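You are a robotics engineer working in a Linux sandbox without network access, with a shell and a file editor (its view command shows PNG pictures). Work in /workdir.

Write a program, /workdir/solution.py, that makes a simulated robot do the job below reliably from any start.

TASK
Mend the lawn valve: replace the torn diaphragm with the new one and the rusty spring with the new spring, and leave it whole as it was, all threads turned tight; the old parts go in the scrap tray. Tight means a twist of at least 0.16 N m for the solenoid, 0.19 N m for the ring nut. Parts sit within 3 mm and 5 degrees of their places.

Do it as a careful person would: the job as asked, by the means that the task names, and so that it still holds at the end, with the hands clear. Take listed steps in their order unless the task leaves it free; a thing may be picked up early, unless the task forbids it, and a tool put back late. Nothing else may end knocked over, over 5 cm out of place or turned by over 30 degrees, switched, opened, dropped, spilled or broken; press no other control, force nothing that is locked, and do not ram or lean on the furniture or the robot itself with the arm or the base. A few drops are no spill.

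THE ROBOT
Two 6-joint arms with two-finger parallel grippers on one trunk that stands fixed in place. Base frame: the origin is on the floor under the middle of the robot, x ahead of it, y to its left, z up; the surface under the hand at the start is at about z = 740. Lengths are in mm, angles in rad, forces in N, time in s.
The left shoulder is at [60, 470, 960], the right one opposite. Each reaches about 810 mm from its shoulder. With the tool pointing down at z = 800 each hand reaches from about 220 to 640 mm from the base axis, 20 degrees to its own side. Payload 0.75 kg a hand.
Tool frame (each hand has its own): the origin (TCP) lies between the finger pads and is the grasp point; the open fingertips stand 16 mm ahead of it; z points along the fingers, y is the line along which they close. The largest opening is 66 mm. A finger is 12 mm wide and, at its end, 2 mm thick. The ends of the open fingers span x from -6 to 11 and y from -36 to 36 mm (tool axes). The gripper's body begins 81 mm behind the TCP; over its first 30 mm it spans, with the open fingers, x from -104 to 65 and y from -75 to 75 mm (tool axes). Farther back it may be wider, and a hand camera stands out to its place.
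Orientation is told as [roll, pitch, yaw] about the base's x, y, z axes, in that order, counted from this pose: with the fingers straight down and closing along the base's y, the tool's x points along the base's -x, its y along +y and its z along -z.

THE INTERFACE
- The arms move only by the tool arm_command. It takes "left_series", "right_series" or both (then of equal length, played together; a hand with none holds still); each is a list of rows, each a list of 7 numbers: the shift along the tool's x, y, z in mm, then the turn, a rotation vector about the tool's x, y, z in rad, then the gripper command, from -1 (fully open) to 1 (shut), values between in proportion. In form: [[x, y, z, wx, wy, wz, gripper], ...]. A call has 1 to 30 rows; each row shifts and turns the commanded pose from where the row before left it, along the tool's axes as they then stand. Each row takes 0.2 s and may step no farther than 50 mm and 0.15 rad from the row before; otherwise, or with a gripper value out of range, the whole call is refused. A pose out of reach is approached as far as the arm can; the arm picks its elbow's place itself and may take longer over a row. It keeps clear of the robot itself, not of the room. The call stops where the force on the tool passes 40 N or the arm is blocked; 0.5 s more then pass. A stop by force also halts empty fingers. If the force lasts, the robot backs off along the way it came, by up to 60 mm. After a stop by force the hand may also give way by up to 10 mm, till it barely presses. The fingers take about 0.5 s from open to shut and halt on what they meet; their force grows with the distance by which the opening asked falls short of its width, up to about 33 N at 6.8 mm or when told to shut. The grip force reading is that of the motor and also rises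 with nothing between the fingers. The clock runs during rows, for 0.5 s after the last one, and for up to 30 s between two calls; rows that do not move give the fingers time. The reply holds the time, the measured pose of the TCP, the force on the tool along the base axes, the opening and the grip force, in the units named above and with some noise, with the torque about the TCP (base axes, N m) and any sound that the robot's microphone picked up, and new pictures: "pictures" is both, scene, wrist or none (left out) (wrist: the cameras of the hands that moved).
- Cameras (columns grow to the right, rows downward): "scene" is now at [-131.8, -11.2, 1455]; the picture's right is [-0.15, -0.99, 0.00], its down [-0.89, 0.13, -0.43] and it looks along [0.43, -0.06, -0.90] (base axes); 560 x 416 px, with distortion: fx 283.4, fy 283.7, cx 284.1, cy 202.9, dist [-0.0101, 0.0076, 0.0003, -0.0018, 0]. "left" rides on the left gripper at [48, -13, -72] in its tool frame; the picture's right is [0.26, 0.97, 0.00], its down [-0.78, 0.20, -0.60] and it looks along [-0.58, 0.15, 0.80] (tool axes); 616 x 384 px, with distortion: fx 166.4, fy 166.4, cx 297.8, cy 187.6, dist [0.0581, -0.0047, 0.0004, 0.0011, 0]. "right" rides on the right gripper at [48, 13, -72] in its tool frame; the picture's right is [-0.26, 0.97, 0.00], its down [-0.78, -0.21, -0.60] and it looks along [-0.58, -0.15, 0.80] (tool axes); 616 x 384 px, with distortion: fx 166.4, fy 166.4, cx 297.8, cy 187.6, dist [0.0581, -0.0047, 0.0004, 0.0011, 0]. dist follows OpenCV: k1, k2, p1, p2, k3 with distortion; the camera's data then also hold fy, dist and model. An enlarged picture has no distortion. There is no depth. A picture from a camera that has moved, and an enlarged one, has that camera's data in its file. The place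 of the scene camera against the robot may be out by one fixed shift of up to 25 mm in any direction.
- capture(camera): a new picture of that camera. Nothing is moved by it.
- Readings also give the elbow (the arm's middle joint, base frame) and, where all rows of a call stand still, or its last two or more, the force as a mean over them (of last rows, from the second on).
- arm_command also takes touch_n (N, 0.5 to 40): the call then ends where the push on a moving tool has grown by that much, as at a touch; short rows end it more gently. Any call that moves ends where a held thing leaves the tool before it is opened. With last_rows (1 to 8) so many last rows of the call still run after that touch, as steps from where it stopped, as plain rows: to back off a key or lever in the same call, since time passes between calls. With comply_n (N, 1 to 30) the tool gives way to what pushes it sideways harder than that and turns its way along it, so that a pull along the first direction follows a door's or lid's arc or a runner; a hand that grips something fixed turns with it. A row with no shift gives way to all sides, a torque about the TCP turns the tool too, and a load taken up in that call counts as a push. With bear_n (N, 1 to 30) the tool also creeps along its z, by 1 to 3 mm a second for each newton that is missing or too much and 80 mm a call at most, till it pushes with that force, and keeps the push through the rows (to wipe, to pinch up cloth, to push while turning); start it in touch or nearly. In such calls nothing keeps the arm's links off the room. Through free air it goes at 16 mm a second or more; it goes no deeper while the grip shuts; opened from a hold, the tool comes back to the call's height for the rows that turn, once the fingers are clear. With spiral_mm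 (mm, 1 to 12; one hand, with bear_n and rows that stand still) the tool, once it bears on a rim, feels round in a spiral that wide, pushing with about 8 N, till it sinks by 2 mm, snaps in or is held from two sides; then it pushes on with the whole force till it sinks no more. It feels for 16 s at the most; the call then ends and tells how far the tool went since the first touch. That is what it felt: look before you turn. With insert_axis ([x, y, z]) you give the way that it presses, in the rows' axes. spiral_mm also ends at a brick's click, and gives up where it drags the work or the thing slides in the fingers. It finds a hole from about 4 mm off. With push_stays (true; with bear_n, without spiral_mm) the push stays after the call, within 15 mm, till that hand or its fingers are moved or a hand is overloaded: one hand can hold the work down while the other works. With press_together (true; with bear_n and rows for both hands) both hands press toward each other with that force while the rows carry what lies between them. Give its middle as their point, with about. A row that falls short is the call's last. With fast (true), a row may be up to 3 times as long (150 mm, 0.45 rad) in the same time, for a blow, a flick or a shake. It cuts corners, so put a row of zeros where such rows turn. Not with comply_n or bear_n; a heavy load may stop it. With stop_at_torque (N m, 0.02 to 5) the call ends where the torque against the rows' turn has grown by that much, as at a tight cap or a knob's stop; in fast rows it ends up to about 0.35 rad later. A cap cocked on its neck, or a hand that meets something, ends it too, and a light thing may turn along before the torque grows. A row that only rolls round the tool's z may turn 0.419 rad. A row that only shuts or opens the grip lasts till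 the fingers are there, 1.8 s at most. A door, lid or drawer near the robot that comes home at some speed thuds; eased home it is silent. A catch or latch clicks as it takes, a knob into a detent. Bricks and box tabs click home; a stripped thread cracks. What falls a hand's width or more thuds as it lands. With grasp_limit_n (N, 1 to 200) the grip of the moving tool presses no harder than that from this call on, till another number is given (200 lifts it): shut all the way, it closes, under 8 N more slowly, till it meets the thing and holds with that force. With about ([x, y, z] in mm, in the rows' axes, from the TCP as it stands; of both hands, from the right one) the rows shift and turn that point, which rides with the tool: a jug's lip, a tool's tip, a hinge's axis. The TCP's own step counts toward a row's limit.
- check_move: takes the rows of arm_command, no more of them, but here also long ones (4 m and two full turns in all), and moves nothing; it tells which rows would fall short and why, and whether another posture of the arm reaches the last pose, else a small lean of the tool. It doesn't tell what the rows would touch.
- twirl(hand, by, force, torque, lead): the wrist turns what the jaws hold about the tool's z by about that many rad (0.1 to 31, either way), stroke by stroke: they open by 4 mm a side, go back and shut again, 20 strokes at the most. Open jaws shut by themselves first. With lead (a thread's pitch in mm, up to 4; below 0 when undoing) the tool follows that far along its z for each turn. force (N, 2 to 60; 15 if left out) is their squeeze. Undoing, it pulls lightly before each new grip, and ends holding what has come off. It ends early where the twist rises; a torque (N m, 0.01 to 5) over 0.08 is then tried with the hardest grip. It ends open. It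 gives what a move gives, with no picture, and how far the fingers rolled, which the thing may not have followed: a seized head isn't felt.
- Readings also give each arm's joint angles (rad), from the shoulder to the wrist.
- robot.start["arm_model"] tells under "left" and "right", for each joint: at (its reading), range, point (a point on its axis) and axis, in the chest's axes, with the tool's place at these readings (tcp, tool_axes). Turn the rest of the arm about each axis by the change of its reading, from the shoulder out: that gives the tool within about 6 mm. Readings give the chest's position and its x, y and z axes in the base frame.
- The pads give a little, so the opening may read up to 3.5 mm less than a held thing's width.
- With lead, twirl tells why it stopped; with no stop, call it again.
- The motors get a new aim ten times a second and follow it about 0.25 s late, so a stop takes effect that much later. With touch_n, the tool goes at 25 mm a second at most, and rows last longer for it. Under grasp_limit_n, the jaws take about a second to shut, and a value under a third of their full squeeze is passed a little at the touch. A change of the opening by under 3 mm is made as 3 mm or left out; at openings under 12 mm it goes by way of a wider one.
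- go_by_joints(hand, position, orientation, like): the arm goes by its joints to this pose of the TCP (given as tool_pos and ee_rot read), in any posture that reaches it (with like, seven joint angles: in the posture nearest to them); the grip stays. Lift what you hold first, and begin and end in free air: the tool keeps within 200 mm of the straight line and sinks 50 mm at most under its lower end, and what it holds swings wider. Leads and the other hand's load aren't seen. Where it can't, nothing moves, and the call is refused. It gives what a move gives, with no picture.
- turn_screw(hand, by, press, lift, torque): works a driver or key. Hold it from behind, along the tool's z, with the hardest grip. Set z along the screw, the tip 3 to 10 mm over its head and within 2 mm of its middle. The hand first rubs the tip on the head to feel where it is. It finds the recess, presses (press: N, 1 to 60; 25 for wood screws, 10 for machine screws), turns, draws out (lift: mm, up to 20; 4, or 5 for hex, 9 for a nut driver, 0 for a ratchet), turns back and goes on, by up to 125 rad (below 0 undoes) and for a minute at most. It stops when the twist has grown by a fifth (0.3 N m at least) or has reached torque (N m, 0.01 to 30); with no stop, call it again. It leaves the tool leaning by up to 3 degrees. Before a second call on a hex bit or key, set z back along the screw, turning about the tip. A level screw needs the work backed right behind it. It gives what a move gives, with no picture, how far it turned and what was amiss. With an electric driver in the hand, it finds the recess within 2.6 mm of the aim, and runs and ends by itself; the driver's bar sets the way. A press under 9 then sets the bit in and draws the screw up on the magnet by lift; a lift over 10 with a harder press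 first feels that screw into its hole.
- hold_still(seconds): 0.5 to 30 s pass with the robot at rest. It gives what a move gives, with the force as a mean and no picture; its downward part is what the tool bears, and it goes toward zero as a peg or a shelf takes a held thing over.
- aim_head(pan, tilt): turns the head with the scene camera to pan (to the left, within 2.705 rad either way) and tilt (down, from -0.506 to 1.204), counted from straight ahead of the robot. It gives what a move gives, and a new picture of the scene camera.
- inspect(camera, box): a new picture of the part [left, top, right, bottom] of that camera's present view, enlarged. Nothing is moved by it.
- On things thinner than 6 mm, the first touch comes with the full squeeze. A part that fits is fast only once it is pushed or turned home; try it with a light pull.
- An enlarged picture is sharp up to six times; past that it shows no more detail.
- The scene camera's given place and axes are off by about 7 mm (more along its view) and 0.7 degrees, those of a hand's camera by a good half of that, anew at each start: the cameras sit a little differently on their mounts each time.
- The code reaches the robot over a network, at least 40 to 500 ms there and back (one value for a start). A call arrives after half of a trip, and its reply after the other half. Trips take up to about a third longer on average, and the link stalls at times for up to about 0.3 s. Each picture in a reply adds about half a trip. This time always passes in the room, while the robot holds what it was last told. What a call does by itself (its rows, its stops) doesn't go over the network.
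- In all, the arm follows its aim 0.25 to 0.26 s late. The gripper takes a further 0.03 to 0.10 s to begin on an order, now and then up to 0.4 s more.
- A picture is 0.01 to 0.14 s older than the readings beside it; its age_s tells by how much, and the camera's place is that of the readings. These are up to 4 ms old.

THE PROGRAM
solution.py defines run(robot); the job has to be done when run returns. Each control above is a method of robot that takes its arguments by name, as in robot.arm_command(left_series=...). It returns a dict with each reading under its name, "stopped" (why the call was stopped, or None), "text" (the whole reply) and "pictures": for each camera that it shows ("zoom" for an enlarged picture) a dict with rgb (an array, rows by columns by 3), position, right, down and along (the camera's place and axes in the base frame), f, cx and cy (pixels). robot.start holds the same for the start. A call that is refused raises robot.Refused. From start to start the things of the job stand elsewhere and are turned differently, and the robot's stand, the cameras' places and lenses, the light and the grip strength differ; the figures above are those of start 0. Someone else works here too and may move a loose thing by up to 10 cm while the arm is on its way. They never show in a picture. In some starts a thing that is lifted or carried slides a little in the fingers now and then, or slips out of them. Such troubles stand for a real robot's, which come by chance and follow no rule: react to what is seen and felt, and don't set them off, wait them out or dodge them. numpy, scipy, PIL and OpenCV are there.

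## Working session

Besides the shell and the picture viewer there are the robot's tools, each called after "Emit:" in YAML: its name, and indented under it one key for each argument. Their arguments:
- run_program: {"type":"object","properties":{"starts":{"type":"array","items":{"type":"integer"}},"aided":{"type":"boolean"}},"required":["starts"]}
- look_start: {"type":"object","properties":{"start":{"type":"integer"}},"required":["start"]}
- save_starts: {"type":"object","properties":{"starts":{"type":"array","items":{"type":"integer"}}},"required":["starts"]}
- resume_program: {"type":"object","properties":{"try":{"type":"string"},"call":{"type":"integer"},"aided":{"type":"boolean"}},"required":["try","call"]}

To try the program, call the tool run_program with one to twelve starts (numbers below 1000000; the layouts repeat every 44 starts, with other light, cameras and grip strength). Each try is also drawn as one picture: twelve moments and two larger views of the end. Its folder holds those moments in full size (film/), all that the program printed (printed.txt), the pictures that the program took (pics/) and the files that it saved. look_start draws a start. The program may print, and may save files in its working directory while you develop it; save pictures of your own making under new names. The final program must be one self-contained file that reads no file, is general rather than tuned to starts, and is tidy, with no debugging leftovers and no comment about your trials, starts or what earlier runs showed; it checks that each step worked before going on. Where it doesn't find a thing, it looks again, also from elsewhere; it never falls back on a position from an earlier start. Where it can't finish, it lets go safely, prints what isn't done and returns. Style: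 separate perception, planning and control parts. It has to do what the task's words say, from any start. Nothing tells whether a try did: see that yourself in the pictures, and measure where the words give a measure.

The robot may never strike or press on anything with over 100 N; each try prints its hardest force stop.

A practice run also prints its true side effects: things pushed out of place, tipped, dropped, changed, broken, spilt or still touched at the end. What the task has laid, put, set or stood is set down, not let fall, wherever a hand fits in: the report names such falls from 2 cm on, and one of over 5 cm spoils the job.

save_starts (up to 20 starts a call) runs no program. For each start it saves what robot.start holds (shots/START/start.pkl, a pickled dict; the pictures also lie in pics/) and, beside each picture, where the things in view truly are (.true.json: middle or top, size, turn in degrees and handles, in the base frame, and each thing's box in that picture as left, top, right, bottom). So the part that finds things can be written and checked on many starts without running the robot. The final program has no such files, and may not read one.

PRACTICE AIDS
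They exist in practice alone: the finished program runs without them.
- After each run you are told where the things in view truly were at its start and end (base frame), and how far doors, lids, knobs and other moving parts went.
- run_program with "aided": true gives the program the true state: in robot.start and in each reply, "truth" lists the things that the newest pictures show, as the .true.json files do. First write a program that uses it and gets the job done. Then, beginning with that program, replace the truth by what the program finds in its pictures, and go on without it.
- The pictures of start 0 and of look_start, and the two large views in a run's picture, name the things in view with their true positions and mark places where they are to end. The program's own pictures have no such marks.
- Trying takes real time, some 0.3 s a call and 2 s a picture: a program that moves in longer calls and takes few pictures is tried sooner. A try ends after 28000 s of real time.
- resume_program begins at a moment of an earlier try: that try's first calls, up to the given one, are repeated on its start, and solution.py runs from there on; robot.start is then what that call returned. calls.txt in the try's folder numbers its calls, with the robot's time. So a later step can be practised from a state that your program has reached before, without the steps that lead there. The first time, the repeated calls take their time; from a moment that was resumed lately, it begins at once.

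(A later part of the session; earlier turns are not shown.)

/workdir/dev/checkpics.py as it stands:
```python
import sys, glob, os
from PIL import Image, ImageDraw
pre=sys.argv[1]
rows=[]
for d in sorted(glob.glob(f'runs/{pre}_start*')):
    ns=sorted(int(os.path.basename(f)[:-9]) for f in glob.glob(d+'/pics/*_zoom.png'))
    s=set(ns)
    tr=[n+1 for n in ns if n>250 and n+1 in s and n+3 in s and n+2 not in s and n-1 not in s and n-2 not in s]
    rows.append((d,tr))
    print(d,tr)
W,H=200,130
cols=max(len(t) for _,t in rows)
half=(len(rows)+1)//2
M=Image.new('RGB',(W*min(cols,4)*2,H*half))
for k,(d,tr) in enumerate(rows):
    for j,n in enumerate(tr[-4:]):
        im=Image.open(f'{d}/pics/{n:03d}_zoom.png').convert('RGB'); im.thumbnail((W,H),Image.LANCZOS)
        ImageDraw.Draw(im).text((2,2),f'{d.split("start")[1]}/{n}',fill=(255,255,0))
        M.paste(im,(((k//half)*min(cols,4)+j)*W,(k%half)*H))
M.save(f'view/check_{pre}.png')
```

```bash
cd /workdir && grep -v plug runs/073_start633/log.txt | awk '/step 2/{f=1} /step 4/{f=0} f' | cut -c1-250 | head -70; sed -n '/def unscrew_nut/,/def insert/p' src/g_job.py; for s in 589 633 677 721 765; do grep -v plug runs/073_start$s/log.txt | grep -E "set_down settle|  foot|lowered|SOUND" | awk '/set_down settle/{f=1} f' | tail -3 | cut -c1-230; done
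```

```text
[  47   48] #### step 2 bring the valve within easy reach
[  50   53] plate [484.1  78.2 742.3] d [1.8 0.4] yaw 84.4 share 1.00 93 T[485, 79, 775] y-97.0 t0
[  55   57] plate [484.9  77.2 743.7] d [ 2.  -0.7] yaw 84.4 share 1.00 93 T[485, 79, 775] y-97.0 t0
[  55   57] plate [481.   78.9 743.7] d [-1.9  1. ] yaw 84.4 share 1.00 84 T[485, 79, 775] y-97.0 t0
[  55   57] sighted [482.9  78.  743.7] twist [3.1 1.5] mount [ 44.4  -9.8 -72.6] [-0.5  0.5 -0.1] dist 576
[  55   57] === stash 3 at call 55
[  55   57] #### step 3 take off the ring nut and the bonnet
[  55   57] > unscrew_nut
[  60   67]  plate [482.9  78.1 743.7] d [-0.1  0.1] yaw 84.4 share 0.99 94 T[485, 79, 775] y-97.0 t0
[  62   68]  plate [483.5  78.8 743.7] d [0.6 0.6] yaw 84.4 share 0.90 63 T[485, 79, 775] y-97.0 t0
[  73   80]  gripped left [481.3  78.1 821.1] tilt [-0.   0.3] w 57.5 33.0 F [ 5.6 -5.5  1.2] M [-0.21, 0.3, 0.15] lag [  1 -25  -1  -1  -3  -8] q6 -2.74
[  78   88]  plate [483.7  78.3 743.7] d [ 0.2 -0.4] yaw 84.4 share 1.00 63 T[485, 79, 775] y-97.0 t0
[  91  101]  gripped left [483.2  77.5 826.4] tilt [-0.1  0.1] w 57.5 33.4 F [ 2.3 -2.1 -0.1] M [0.08, 0.02, 0.03] lag [  0 -25  -8   1  -3  -3] q6 -2.75
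[  96  108]  plate [483.6  77.9 743.7] d [-0.1 -0.5] yaw 84.3 share 1.00 65 T[485, 79, 775] y-97.0 t0
[ 112  125]  gripped left [483.9  77.3 828.9] tilt [-0.  -0.4] w 57.5 32.9 F [-2.2  1.7  1.2] M [-0.15, 0.02, 0.02] lag [  2 -28  -1  -2  -2  -1] q6 -2.75
[ 117  133]  plate [483.8  78.3 743.7] d [0.2 0.5] yaw 84.3 share 1.00 63 T[485, 79, 775] y-97.0 t0
[ 133  149]  gripped left [482.7  77.8 832.5] tilt [-0.4  0.4] w 57.5 32.7 F [-7.   5.9 -0.7] M [-0.03, -0.11, 0.02] lag [  0 -27  -7   3  -1  -2] q6 -2.75
[ 134  152]  STOPPED arm_command stopped in row 12 (left hand): the force on the tool passed its limit at 40 N (the readings are from after the stop); the commanded pose is now the measured one
[ 134  152]  TROUBLE in unscrew_nut the ring nut sticks
[ 137  155] > unscrew_nut
[ 140  157]  plate [482.9  78.1 743.7] d [-0.9 -0.2] yaw 84.4 share 0.99 94 T[485, 79, 775] y-97.0 t0
[ 142  159]  plate [483.   78.3 743.7] d [0.1 0.2] yaw 84.5 share 1.00 67 T[485, 79, 775] y-97.0 t0
[ 154  170]  gripped left [482.8  77.5 831.6] tilt [-0.   0.1] w 58.5 33.3 F [ 7.1 -6.9  0.7] M [0.13, 0.11, -0.03] lag [ -2 -22 -15  -3  11  -1] q6 -2.75
[ 157  177] > take_out bonnet
[ 160  182]  plate [482.7  78.2 743.7] d [-0.2 -0.1] yaw 84.4 share 0.99 94 T[485, 79, 775] y-97.0 t0
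[ 162  183]  plate [483.1  78.2 743.7] d [ 0.3 -0. ] yaw 84.4 share 0.98 87 T[485, 79, 775] y-97.0 t0
[ 171  193]  gripped left [486.2  77.6 864.6] tilt [-0.1 -0.2] w 26.9 33.2 F [-10.2   9.    0.2] M [-0.17, -0.07, -0.02] lag [  2 -17 -15  -2   2  -3] q6 0.63
[ 175  196]  fit_held bonnet pinch [ 2.3  0.  14.3] d [-0.9  0.   2.4] lean 0.4 was -0.2 share 0.95 102 w 26.9 T[483, 80, 892] y-96.0 t5
[ 175  196] places bonnet [[412, 356], [428, 268], [384, 220], [344, 8]]
[ 175  196] > set_down left  
[ 179  200]  fit_held bonnet pinch [ 2.1  0.1 14.9] d [-0.2  0.1  0.6] lean -0.0 was 0.4 share 0.93 102 w 26.9 T[413, 357, 795] y-109.0 t0
[ 189  208]  lowered short 4.9 in 9 calls, off [ 4.  -1.8]
[ 189  208]   left [417.  353.6 799.5] tilt [ 0.1 -1. ] w 26.9 33.0 F [-1.  -0.7  6.8] M [-0.09, -0.02, 0.08] lag [-2 -6 -3  3 -3 -2] q6 -0.01
[ 191  211] === stash 4 at call 191
    def unscrew_nut(self):
        hand, bench = self.worker, self.bench
        while bench.undone < NUT_THREAD + 1.5:
            self.grip_to_turn(bench.nut, -hand.ROLL_END)
            if not self.turn_nut(hand.roll, -2 * hand.ROLL_END, may_stop=True, stop_at_torque=0.8):
                raise Trouble('the ring nut sticks')
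        hand.grip(OPEN)
        self.rise(hand)

    def insert(self, part):
[ 312  463]  set_down settle: wanted [ 647.9 -282.6  761.9] now [ 650.9 -282.6  789.3] lean 0.23 planned tilt [  3.4 -12.9] held [ 0.8  0.3 24. ] [-0. -0. -1.] tray [ 628.  -256.   742.6] 142 
[ 315  466]    foot [ 648.3 -283.7  761.4] truth T[652, -287, 766] y-147.0 t13 believed middle [ 646.5 -284.2  770.8] T[607, -243, 755] y104.0 t0 
[ 323  476]  lowered short 2.0 in 8 calls, off [2.9 0.1]
[ 354  389]  set_down settle: wanted [ 647.9 -282.6  763.1] now [ 645.9 -283.1  785.1] lean 0.22 planned tilt [10.  -7.4] held [-0. -0. 26.] [ 0.1  0.  -1. ] tray [ 628.  -256.   743.7] 142 
[ 360  393]    foot [ 645.4 -281.4  760.7] truth T[652, -282, 764] y92.0 t12 believed middle [ 643.7 -282.   770. ] T[605, -244, 755] y82.0 t0 
[ 368  400]  lowered short 3.4 in 8 calls, off [4.2 1.9]
[ 316  420]  set_down settle: wanted [ 651.9 -282.6  761.9] now [ 652.  -281.   789.1] lean 0.21 planned tilt [  2.2 -11.8] held [-0.1 -0.2 26.2] [-0.  0. -1.] tray [ 632.  -256.   742.5] 142 
[ 323  426]    foot [ 651.3 -282.9  763.5] truth T[655, -284, 769] y97.0 t12 believed middle [ 649.6 -283.4  772.8] T[605, -244, 755] y104.0 t0 
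[ 333  438]  lowered short 1.3 in 10 calls, off [3.3 0.6]
[ 344  475]  set_down settle: wanted [ 651.9 -282.6  762.1] now [ 653.3 -283.1  787.7] lean 0.18 planned tilt [ 3.  -9.7] held [ 1.9  0.1 24.9] [ 0. -0. -1.] tray [ 632.  -256.   742.7] 142 
[ 347  478]    foot [ 652.2 -284.5  761.3] truth T[656, -286, 766] y162.0 t10 believed middle [ 650.4 -285.   770.6] T[608, -238, 755] y108.0 t0 
[ 354  486]  lowered short 0.4 in 7 calls, off [ 1.6 -0.3]
[ 352  460]  set_down settle: wanted [ 651.9 -282.6  762.5] now [ 652.3 -283.8  781. ] lean 0.20 planned tilt [  2.9 -11.4] held [ 0.8  0.6 29.4] [-0. -0. -1.] tray [ 632.  -256.   743.1] 142 
[ 356  463]    foot [ 649.5 -282.9  762.5] truth T[651, -284, 768] y112.0 t11 believed middle [ 647.8 -283.6  771.8] T[606, -242, 755] y114.0 t0 
[ 366  474]  lowered short 0.5 in 10 calls, off [1.8 0.6]
```

```bash
cd /workdir && mkdir -p dev/src_074 && cp src/*.py dev/src_074/ && cat src/*.py > solution.py && python3 -m py_compile solution.py && md5sum solution.py && python3 dev/unused.py
```

```text
57411ac7146a1b5fd15e82469dbcfe1d  solution.py
unused defs ['run']
unused stores ['_']
longest 131 lines 2125
```

Emit:
run_program:
  starts: [809,548,549,550,551,552,553,554,555,556,557,558]

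```text
start 809: the program ran to its end; ended at 658 s after 602 calls; force stops 0; side effects: none; picture: runs/074_start809/film.png
truly, at the start (base frame, mm): lawn valve body middle [485.0, 79.0, 775.0], turned -97.0 degrees; new diaphragm middle [231.0, 251.0, 758.0], turned 74.0 degrees; new spring middle [301.0, 88.0, 751.0], turned 171.0 degrees; valve bonnet middle [485.0, 79.0, 823.0], turned -97.0 degrees; solenoid middle [485.0, 79.0, 856.0], turned -97.0 degrees; ring nut middle [485.0, 79.0, 810.0], turned -97.0 degrees; scrap top [638.0, -252.0, 744.0], turned -33.0 degrees; valve spares board middle [215.0, 202.0, 744.0], turned -31.0 degrees; diffuser middle [537.0, -169.0, 752.0], turned -34.0 degrees; scrap tray middle [638.0, -252.0, 754.0], turned -33.0 degrees
truly, at the end (base frame, mm): lawn valve body middle [485.0, 79.0, 775.0], turned -97.0 degrees; new diaphragm middle [485.0, 79.0, 809.0], turned -112.0 degrees; valve bonnet middle [485.0, 79.0, 823.0], turned -103.0 degrees; solenoid middle [485.0, 79.0, 856.0], turned -103.0 degrees; ring nut middle [485.0, 79.0, 810.0], turned 17.0 degrees; torn diaphragm middle [667.0, -269.0, 754.0], turned 158.0 degrees; rusty spring middle [635.0, -262.0, 755.0], turned 167.0 degrees; scrap top [639.0, -252.0, 744.0], turned -33.0 degrees; orange plug middle [453.0, 613.0, 755.0], turned -94.0 degrees; orange plug middle [479.0, 639.0, 755.0], turned -11.0 degrees; orange lead middle [537.0, 555.0, 752.0]; green plug middle [501.0, 661.0, 755.0], turned -48.0 degrees; valve spares board middle [215.0, 202.0, 744.0], turned -31.0 degrees; green plug middle [527.0, 687.0, 755.0], turned 44.0 degrees; green lead middle [585.0, 603.0, 752.0]; second lead board middle [573.0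, 615.0, 744.0], turned -45.0 degrees
Trying again: something is in the way of the rusty spring.
The valve is mended and the old parts are in the scrap tray.

start 548: the program ran to its end; ended at 558 s after 499 calls; force stops 0; side effects: none; picture: runs/074_start548/film.png
truly, at the start (base frame, mm): lawn valve body middle [375.0, 76.0, 775.0], turned -54.0 degrees; new diaphragm middle [288.0, 427.0, 758.0], turned -143.0 degrees; new spring middle [379.0, 388.0, 751.0], turned 33.0 degrees; valve bonnet middle [375.0, 76.0, 823.0], turned -54.0 degrees; solenoid middle [375.0, 76.0, 856.0], turned -54.0 degrees; ring nut middle [375.0, 76.0, 810.0], turned -54.0 degrees; scrap top [354.0, -221.0, 744.0], turned -56.0 degrees; diffuser middle [210.0, -50.0, 752.0], turned -79.0 degrees; valve spares board middle [242.0, 394.0, 744.0], turned -82.0 degrees; scrap tray middle [354.0, -221.0, 754.0], turned -56.0 degrees; leaflet middle [643.0, 107.0, 873.0], turned -79.0 degrees; diffuser middle [410.0, -370.0, 752.0], turned -4.0 degrees; orange lead middle [722.0, 462.0, 752.0]
truly, at the end (base frame, mm): lawn valve body middle [375.0, 76.0, 775.0], turned -54.0 degrees; new diaphragm middle [375.0, 76.0, 809.0], turned -92.0 degrees; valve bonnet middle [375.0, 76.0, 823.0], turned -59.0 degrees; solenoid middle [375.0, 76.0, 856.0], turned -59.0 degrees; ring nut middle [375.0, 76.0, 810.0], turned 89.0 degrees; torn diaphragm middle [381.0, -235.0, 753.0], turned 119.0 degrees; rusty spring middle [349.0, -223.0, 755.0], turned 145.0 degrees; scrap top [355.0, -220.0, 744.0], turned -56.0 degrees; valve spares board middle [242.0, 394.0, 744.0], turned -82.0 degrees; diffuser middle [410.0, -370.0, 752.0], turned -4.0 degrees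; carbon mini cartridge middle [530.0, -410.0, 783.0], turned 10.0 degrees; scrap tray middle [355.0, -220.0, 754.0], turned -56.0 degrees
The valve is mended and the old parts are in the scrap tray.

start 549: the program ran to its end; ended at 694 s after 654 calls; force stops 0; side effects: none; picture: runs/074_start549/film.png
truly, at the start (base frame, mm): lawn valve body middle [482.0, 200.0, 775.0], turned -72.0 degrees; new diaphragm middle [445.0, 387.0, 758.0], turned -66.0 degrees; new spring middle [531.0, 444.0, 760.0], turned -28.0 degrees; valve bonnet middle [482.0, 200.0, 823.0], turned -72.0 degrees; solenoid middle [482.0, 200.0, 856.0], turned -72.0 degrees; ring nut middle [482.0, 200.0, 810.0], turned -72.0 degrees; scrap top [423.0, -154.0, 744.0], turned -58.0 degrees; diffuser middle [360.0, 0.0, 752.0], turned -79.0 degrees; scrap tray middle [423.0, -154.0, 754.0], turned -58.0 degrees; valve spares board middle [505.0, 462.0, 744.0], turned -96.0 degrees
truly, at the end (base frame, mm): lawn valve body middle [482.0, 200.0, 775.0], turned -72.0 degrees; new diaphragm middle [482.0, 200.0, 809.0], turned -40.0 degrees; valve bonnet middle [483.0, 200.0, 823.0], turned -86.0 degrees; solenoid middle [483.0, 200.0, 856.0], turned -86.0 degrees; ring nut middle [482.0, 200.0, 810.0], turned 52.0 degrees; torn diaphragm middle [405.0, -134.0, 754.0], turned -125.0 degrees; rusty spring middle [439.0, -187.0, 755.0], turned -131.0 degrees; scrap top [429.0, -153.0, 744.0], turned -59.0 degrees; valve spares board middle [505.0, 462.0, 744.0], turned -96.0 degrees; diffuser middle [560.0, -320.0, 752.0], turned -4.0 degrees; scrap tray middle [429.0, -153.0, 754.0], turned -59.0 degrees; carbon mini cartridge middle [680.0, -360.0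, 783.0], turned 10.0 degrees
The valve is mended and the old parts are in the scrap tray.

start 550: the program ran to its end; ended at 679 s after 602 calls; force stops 0; side effects: none; picture: runs/074_start550/film.png
truly, at the start (base frame, mm): lawn valve body middle [418.0, 20.0, 775.0], turned -105.0 degrees; new diaphragm middle [301.0, 282.0, 750.0], turned 56.0 degrees; new spring middle [474.0, 300.0, 760.0], turned 100.0 degrees; valve bonnet middle [418.0, 20.0, 823.0], turned -105.0 degrees; solenoid middle [418.0, 20.0, 856.0], turned -105.0 degrees; ring nut middle [418.0, 20.0, 810.0], turned -105.0 degrees; scrap top [471.0, -256.0, 744.0], turned -117.0 degrees; diffuser middle [310.0, -150.0, 752.0], turned -79.0 degrees; valve spares board middle [449.0, 295.0, 744.0], turned -85.0 degrees; scrap tray middle [471.0, -256.0, 754.0], turned -117.0 degrees
truly, at the end (base frame, mm): lawn valve body middle [418.0, 20.0, 775.0], turned -105.0 degrees; new diaphragm middle [419.0, 20.0, 809.0], turned 76.0 degrees; valve bonnet middle [418.0, 21.0, 823.0], turned -105.0 degrees; solenoid middle [418.0, 21.0, 856.0], turned -105.0 degrees; ring nut middle [418.0, 20.0, 810.0], turned -31.0 degrees; torn diaphragm middle [481.0, -220.0, 754.0], turned 145.0 degrees; rusty spring middle [450.0, -277.0, 755.0], turned 161.0 degrees; scrap top [474.0, -254.0, 744.0], turned -117.0 degrees; diffuser middle [510.0, -470.0, 752.0], turned -4.0 degrees; valve spares board middle [449.0, 295.0, 744.0], turned -85.0 degrees; scrap tray middle [474.0, -254.0, 754.0], turned -117.0 degrees; carbon mini cartridge middle [630.0, -510.0, 783.0], turned 10.0 degrees; diffuser middle [310.0, -150.0, 752.0], turned -79.0 degrees
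The valve is mended and the old parts are in the scrap tray.

start 551: the program ran to its end; ended at 693 s after 583 calls; force stops 0; side effects: none; picture: runs/074_start551/film.png
truly, at the start (base frame, mm): lawn valve body middle [430.0, -32.0, 775.0], turned -89.0 degrees; new diaphragm middle [436.0, 312.0, 758.0], turned -171.0 degrees; new spring middle [338.0, 324.0, 751.0], turned -89.0 degrees; valve bonnet middle [430.0, -32.0, 823.0], turned -89.0 degrees; solenoid middle [430.0, -32.0, 856.0], turned -89.0 degrees; ring nut middle [430.0, -32.0, 810.0], turned -89.0 degrees; scrap top [361.0, -345.0, 744.0], turned -57.0 degrees; diffuser middle [310.0, -150.0, 752.0], turned -79.0 degrees; valve spares board middle [459.0, 328.0, 744.0], turned -86.0 degrees; scrap tray middle [361.0, -345.0, 754.0], turned -57.0 degrees
truly, at the end (base frame, mm): lawn valve body middle [430.0, -33.0, 775.0], turned -89.0 degrees; new spring middle [430.0, -32.0, 815.0], turned -153.0 degrees; valve bonnet middle [431.0, -33.0, 823.0], turned -91.0 degrees; solenoid middle [431.0, -33.0, 856.0], turned -91.0 degrees; ring nut middle [430.0, -33.0, 810.0], turned 30.0 degrees; torn diaphragm middle [368.0, -378.0, 754.0], turned -74.0 degrees; rusty spring middle [338.0, -323.0, 755.0], turned -57.0 degrees; scrap top [361.0, -345.0, 744.0], turned -57.0 degrees; scrap tray middle [361.0, -345.0, 754.0], turned -57.0 degrees; diffuser middle [510.0, -470.0, 752.0], turned -4.0 degrees; valve spares board middle [459.0, 328.0, 744.0], turned -86.0 degrees; carbon mini cartridge middle [630.0, -510.0, 783.0], turned 10.0 degrees; diffuser middle [310.0, -150.0, 752.0], turned -79.0 degrees
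The valve is mended and the old parts are in the scrap tray.

start 552: the program ran to its end; ended at 1024 s after 649 calls; force stops 0; side effects: none; picture: runs/074_start552/film.png
truly, at the start (base frame, mm): lawn valve body middle [450.0, 124.0, 775.0], turned -79.0 degrees; new diaphragm middle [437.0, 349.0, 758.0], turned 46.0 degrees; new spring middle [539.0, 323.0, 750.0], turned -123.0 degrees; valve bonnet middle [450.0, 124.0, 823.0], turned -79.0 degrees; solenoid middle [450.0, 124.0, 856.0], turned -79.0 degrees; ring nut middle [450.0, 124.0, 810.0], turned -79.0 degrees; scrap top [479.0, -247.0, 744.0], turned -117.0 degrees; diffuser middle [310.0, -100.0, 752.0], turned -79.0 degrees; scrap tray middle [479.0, -247.0, 754.0], turned -117.0 degrees; valve spares board middle [459.0, 359.0, 744.0], turned -125.0 degrees; leaflet middle [750.0, 62.0, 873.0], turned -95.0 degrees
truly, at the end (base frame, mm): lawn valve body middle [450.0, 124.0, 775.0], turned -79.0 degrees; valve bonnet middle [449.0, 124.0, 823.0], turned -75.0 degrees; solenoid middle [449.0, 124.0, 856.0], turned -75.0 degrees; ring nut middle [450.0, 124.0, 810.0], turned 45.0 degrees; torn diaphragm middle [480.0, -213.0, 754.0], turned -176.0 degrees; rusty spring middle [470.0, -267.0, 755.0], turned -178.0 degrees; scrap top [480.0, -246.0, 744.0], turned -117.0 degrees; valve spares board middle [459.0, 359.0, 744.0], turned -125.0 degrees; diffuser middle [510.0, -420.0, 752.0], turned -4.0 degrees; scrap tray middle [480.0, -246.0, 754.0], turned -117.0 degrees; carbon mini cartridge middle [630.0, -460.0, 783.0], turned 10.0 degrees; diffuser middle [310.0, -100.0, 752.0], turned -79.0 degrees
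The valve is mended and the old parts are in the scrap tray.

start 553: the program ran to its end; ended at 733 s after 645 calls; force stops 0; side effects: none; picture: runs/074_start553/film.png
truly, at the start (base frame, mm): lawn valve body middle [424.0, 84.0, 775.0], turned -143.0 degrees; new diaphragm middle [434.0, 243.0, 750.0], turned -5.0 degrees; new spring middle [285.0, 248.0, 751.0], turned 56.0 degrees; valve bonnet middle [424.0, 84.0, 823.0], turned -143.0 degrees; solenoid middle [424.0, 84.0, 856.0], turned -143.0 degrees; ring nut middle [424.0, 84.0, 810.0], turned -143.0 degrees; scrap top [430.0, -255.0, 744.0], turned -70.0 degrees; diffuser middle [260.0, -100.0, 752.0], turned -79.0 degrees; valve spares board middle [349.0, 423.0, 744.0], turned -102.0 degrees; scrap tray middle [430.0, -255.0, 754.0], turned -70.0 degrees; leaflet middle [725.0, 72.0, 873.0], turned -89.0 degrees
truly, at the end (base frame, mm): lawn valve body middle [424.0, 83.0, 775.0], turned -143.0 degrees; new diaphragm middle [424.0, 84.0, 809.0], turned -31.0 degrees; valve bonnet middle [424.0, 84.0, 823.0], turned -150.0 degrees; solenoid middle [424.0, 84.0, 856.0], turned -150.0 degrees; ring nut middle [424.0, 83.0, 810.0], turned -29.0 degrees; torn diaphragm middle [410.0, -229.0, 754.0], turned 157.0 degrees; rusty spring middle [432.0, -293.0, 755.0], turned -151.0 degrees; scrap top [432.0, -254.0, 744.0], turned -70.0 degrees; valve spares board middle [349.0, 423.0, 744.0], turned -102.0 degrees; diffuser middle [460.0, -420.0, 752.0], turned -4.0 degrees; carbon mini cartridge middle [580.0, -460.0, 783.0], turned 10.0 degrees; scrap tray middle [432.0, -254.0, 754.0], turned -70.0 degrees; diffuser middle [260.0, -100.0, 752.0], turned -79.0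 degrees
The valve is mended and the old parts are in the scrap tray.

start 554: the program ran to its end; ended at 807 s after 578 calls; force stops 0; side effects: none; picture: runs/074_start554/film.png
truly, at the start (base frame, mm): lawn valve body middle [357.0, -49.0, 775.0], turned -153.0 degrees; new diaphragm middle [317.0, 274.0, 758.0], turned -38.0 degrees; new spring middle [392.0, 217.0, 760.0], turned -34.0 degrees; valve bonnet middle [357.0, -49.0, 823.0], turned -153.0 degrees; solenoid middle [357.0, -49.0, 856.0], turned -153.0 degrees; ring nut middle [357.0, -49.0, 810.0], turned -153.0 degrees; scrap top [346.0, -392.0, 744.0], turned -90.0 degrees; valve spares board middle [355.0, 252.0, 744.0], turned -90.0 degrees; diffuser middle [260.0, -200.0, 752.0], turned -79.0 degrees; scrap tray middle [346.0, -392.0, 754.0], turned -90.0 degrees; leaflet middle [690.0, -109.0, 873.0], turned -88.0 degrees; diffuser middle [460.0, -520.0, 752.0], turned -4.0 degrees
truly, at the end (base frame, mm): lawn valve body middle [357.0, -49.0, 775.0], turned -153.0 degrees; new diaphragm middle [357.0, -49.0, 809.0], turned -77.0 degrees; valve bonnet middle [356.0, -49.0, 823.0], turned -158.0 degrees; solenoid middle [356.0, -49.0, 856.0], turned -158.0 degrees; ring nut middle [357.0, -49.0, 810.0], turned -40.0 degrees; torn diaphragm middle [334.0, -361.0, 754.0], turned 116.0 degrees; rusty spring middle [335.0, -425.0, 755.0], turned 105.0 degrees; scrap top [346.0, -392.0, 744.0], turned -90.0 degrees; scrap tray middle [346.0, -392.0, 754.0], turned -90.0 degrees; diffuser middle [460.0, -520.0, 752.0], turned -4.0 degrees; valve spares board middle [355.0, 252.0, 744.0], turned -90.0 degrees; carbon mini cartridge middle [580.0, -560.0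, 783.0], turned 10.0 degrees; diffuser middle [260.0, -200.0, 752.0], turned -79.0 degrees
The valve is mended and the old parts are in the scrap tray.

start 555: the program ran to its end; ended at 667 s after 621 calls; force stops 0; side effects: none; picture: runs/074_start555/film.png
truly, at the start (base frame, mm): lawn valve body middle [434.0, -55.0, 775.0], turned -125.0 degrees; new diaphragm middle [304.0, 343.0, 758.0], turned -121.0 degrees; new spring middle [490.0, 211.0, 751.0], turned -29.0 degrees; valve bonnet middle [434.0, -55.0, 823.0], turned -125.0 degrees; solenoid middle [434.0, -55.0, 856.0], turned -125.0 degrees; ring nut middle [434.0, -55.0, 810.0], turned -125.0 degrees; scrap top [372.0, -290.0, 744.0], turned -94.0 degrees; diffuser middle [260.0, -200.0, 752.0], turned -79.0 degrees; scrap tray middle [372.0, -290.0, 754.0], turned -94.0 degrees; valve spares board middle [348.0, 289.0, 744.0], turned -64.0 degrees; leaflet middle [702.0, -75.0, 873.0], turned -89.0 degrees; diffuser middle [460.0, -520.0, 752.0], turned -4.0 degrees
truly, at the end (base frame, mm): lawn valve body middle [433.0, -56.0, 775.0], turned -125.0 degrees; new diaphragm middle [434.0, -55.0, 809.0], turned 100.0 degrees; new spring middle [434.0, -55.0, 815.0], turned -147.0 degrees; valve bonnet middle [434.0, -55.0, 823.0], turned -124.0 degrees; solenoid middle [434.0, -55.0, 856.0], turned -124.0 degrees; ring nut middle [433.0, -56.0, 810.0], turned 7.0 degrees; torn diaphragm middle [361.0, -257.0, 754.0], turned -55.0 degrees; rusty spring middle [366.0, -325.0, 755.0], turned -65.0 degrees; scrap top [373.0, -290.0, 744.0], turned -94.0 degrees; diffuser middle [460.0, -520.0, 752.0], turned -4.0 degrees; valve spares board middle [348.0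, 289.0, 744.0], turned -64.0 degrees; scrap tray middle [373.0, -290.0, 754.0], turned -94.0 degrees; carbon mini cartridge middle [580.0, -560.0, 783.0], turned 10.0 degrees; diffuser middle [260.0, -200.0, 752.0], turned -79.0 degrees
The valve is mended and the old parts are in the scrap tray.

start 556: the program ran to its end; ended at 729 s after 561 calls; force stops 0; side effects: none; picture: runs/074_start556/film.png
truly, at the start (base frame, mm): lawn valve body middle [349.0, 121.0, 775.0], turned -109.0 degrees; new diaphragm middle [377.0, 309.0, 754.0], turned -41.0 degrees; new spring middle [448.0, 404.0, 751.0], turned 2.0 degrees; valve bonnet middle [349.0, 121.0, 823.0], turned -109.0 degrees; solenoid middle [349.0, 121.0, 856.0], turned -109.0 degrees; ring nut middle [349.0, 121.0, 810.0], turned -109.0 degrees; scrap top [275.0, -276.0, 744.0], turned -88.0 degrees; diffuser middle [210.0, -100.0, 752.0], turned -79.0 degrees; scrap tray middle [275.0, -276.0, 754.0], turned -88.0 degrees; leaflet middle [655.0, 51.0, 873.0], turned -100.0 degrees; valve spares board middle [269.0, 358.0, 744.0], turned -56.0 degrees
truly, at the end (base frame, mm): lawn valve body middle [349.0, 122.0, 775.0], turned -109.0 degrees; new diaphragm middle [348.0, 121.0, 809.0], turned -48.0 degrees; new spring middle [348.0, 121.0, 815.0], turned -4.0 degrees; valve bonnet middle [348.0, 121.0, 823.0], turned -104.0 degrees; solenoid middle [348.0, 121.0, 856.0], turned -104.0 degrees; ring nut middle [349.0, 122.0, 810.0], turned 13.0 degrees; torn diaphragm middle [264.0, -248.0, 754.0], turned 170.0 degrees; rusty spring middle [264.0, -311.0, 755.0], turned 173.0 degrees; scrap top [275.0, -275.0, 744.0], turned -88.0 degrees; diffuser middle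 [410.0, -420.0, 752.0], turned -4.0 degrees; valve spares board middle [269.0, 358.0, 744.0], turned -56.0 degrees; carbon mini cartridge middle [530.0, -460.0, 783.0], turned 10.0 degrees; scrap tray middle [275.0, -275.0, 754.0], turned -88.0 degrees
The valve is mended and the old parts are in the scrap tray.

start 557: the program ran to its end; ended at 755 s after 583 calls; force stops 0; side effects: none; picture: runs/074_start557/film.png
truly, at the start (base frame, mm): lawn valve body middle [462.0, 27.0, 775.0], turned -81.0 degrees; new diaphragm middle [460.0, 309.0, 758.0], turned -12.0 degrees; new spring middle [372.0, 393.0, 751.0], turned -10.0 degrees; valve bonnet middle [462.0, 27.0, 823.0], turned -81.0 degrees; solenoid middle [462.0, 27.0, 856.0], turned -81.0 degrees; ring nut middle [462.0, 27.0, 810.0], turned -81.0 degrees; scrap top [499.0, -333.0, 744.0], turned -75.0 degrees; diffuser middle [360.0, -150.0, 752.0], turned -79.0 degrees; valve spares board middle [509.0, 371.0, 744.0], turned -87.0 degrees
truly, at the end (base frame, mm): lawn valve body middle [435.0, 55.0, 775.0], turned -81.0 degrees; valve bonnet middle [436.0, 55.0, 823.0], turned -85.0 degrees; solenoid middle [436.0, 55.0, 856.0], turned -85.0 degrees; ring nut middle [435.0, 55.0, 810.0], turned 44.0 degrees; torn diaphragm middle [475.0, -305.0, 754.0], turned 169.0 degrees; rusty spring middle [494.0, -367.0, 755.0], turned 172.0 degrees; scrap top [499.0, -333.0, 744.0], turned -75.0 degrees; valve spares board middle [509.0, 371.0, 744.0], turned -87.0 degrees; scrap tray middle [499.0, -333.0, 754.0], turned -75.0 degrees; diffuser middle [560.0, -470.0, 752.0], turned -4.0 degrees; diffuser middle [360.0, -150.0, 752.0], turned -79.0 degrees; carbon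 mini cartridge middle [680.0, -510.0, 783.0], turned 10.0 degrees
The valve is mended and the old parts are in the scrap tray.

start 558: the program ran to its end; ended at 688 s after 603 calls; force stops 0; side effects: none; picture: runs/074_start558/film.png
truly, at the start (base frame, mm): lawn valve body middle [488.0, 124.0, 775.0], turned -32.0 degrees; new diaphragm middle [496.0, 349.0, 756.0], turned 95.0 degrees; new spring middle [357.0, 394.0, 750.0], turned 71.0 degrees; valve bonnet middle [488.0, 124.0, 823.0], turned -32.0 degrees; solenoid middle [488.0, 124.0, 856.0], turned -32.0 degrees; ring nut middle [488.0, 124.0, 810.0], turned -32.0 degrees; scrap top [382.0, -281.0, 744.0], turned -77.0 degrees; diffuser middle [310.0, -100.0, 752.0], turned -79.0 degrees; valve spares board middle [454.0, 434.0, 744.0], turned -111.0 degrees; scrap tray middle [382.0, -281.0, 754.0], turned -77.0 degrees
truly, at the end (base frame, mm): lawn valve body middle [488.0, 124.0, 775.0], turned -32.0 degrees; new spring middle [488.0, 123.0, 815.0], turned -58.0 degrees; valve bonnet middle [488.0, 124.0, 823.0], turned -35.0 degrees; solenoid middle [488.0, 124.0, 856.0], turned -35.0 degrees; ring nut middle [488.0, 124.0, 810.0], turned 88.0 degrees; torn diaphragm middle [369.0, -245.0, 754.0], turned 4.0 degrees; rusty spring middle [386.0, -309.0, 755.0], turned -6.0 degrees; scrap top [386.0, -279.0, 744.0], turned -77.0 degrees; valve spares board middle [454.0, 434.0, 744.0], turned -111.0 degrees; diffuser middle [510.0, -420.0, 752.0], turned -4.0 degrees; scrap tray middle [386.0, -279.0, 754.0], turned -77.0 degrees; carbon mini cartridge middle [630.0, -460.0, 783.0], turned 10.0 degrees; diffuser middle [310.0, -100.0, 752.0], turned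 -79.0 degrees
The valve is mended and the old parts are in the scrap tray.
```

```bash
cd /workdir
sed -i 's/for j,n in enumerate(tr\[-4:\]):/for j,n in enumerate(tr[-5:]):/; s/min(cols,4)/min(cols,5)/g; s/^W,H=200,130/W,H=170,110/' dev/checkpics.py; python3 dev/checkpics.py 074; md5sum solution.py
```

```text
runs/074_start548 [357, 401, 444, 541]
runs/074_start549 [418, 487, 523, 700]
runs/074_start550 [410, 448, 478, 534, 648]
runs/074_start551 [435, 480, 499, 629]
runs/074_start552 [417, 521, 549, 598, 697]
runs/074_start553 [474, 526, 570, 692]
runs/074_start554 [382, 481, 522, 624]
runs/074_start555 [505, 557, 666]
runs/074_start556 [411, 464, 509, 608]
runs/074_start557 [420, 476, 510, 630]
runs/074_start558 [389, 491, 522, 551, 649]
runs/074_start809 [437, 479, 525, 646]
57411ac7146a1b5fd15e82469dbcfe1d  solution.py
```

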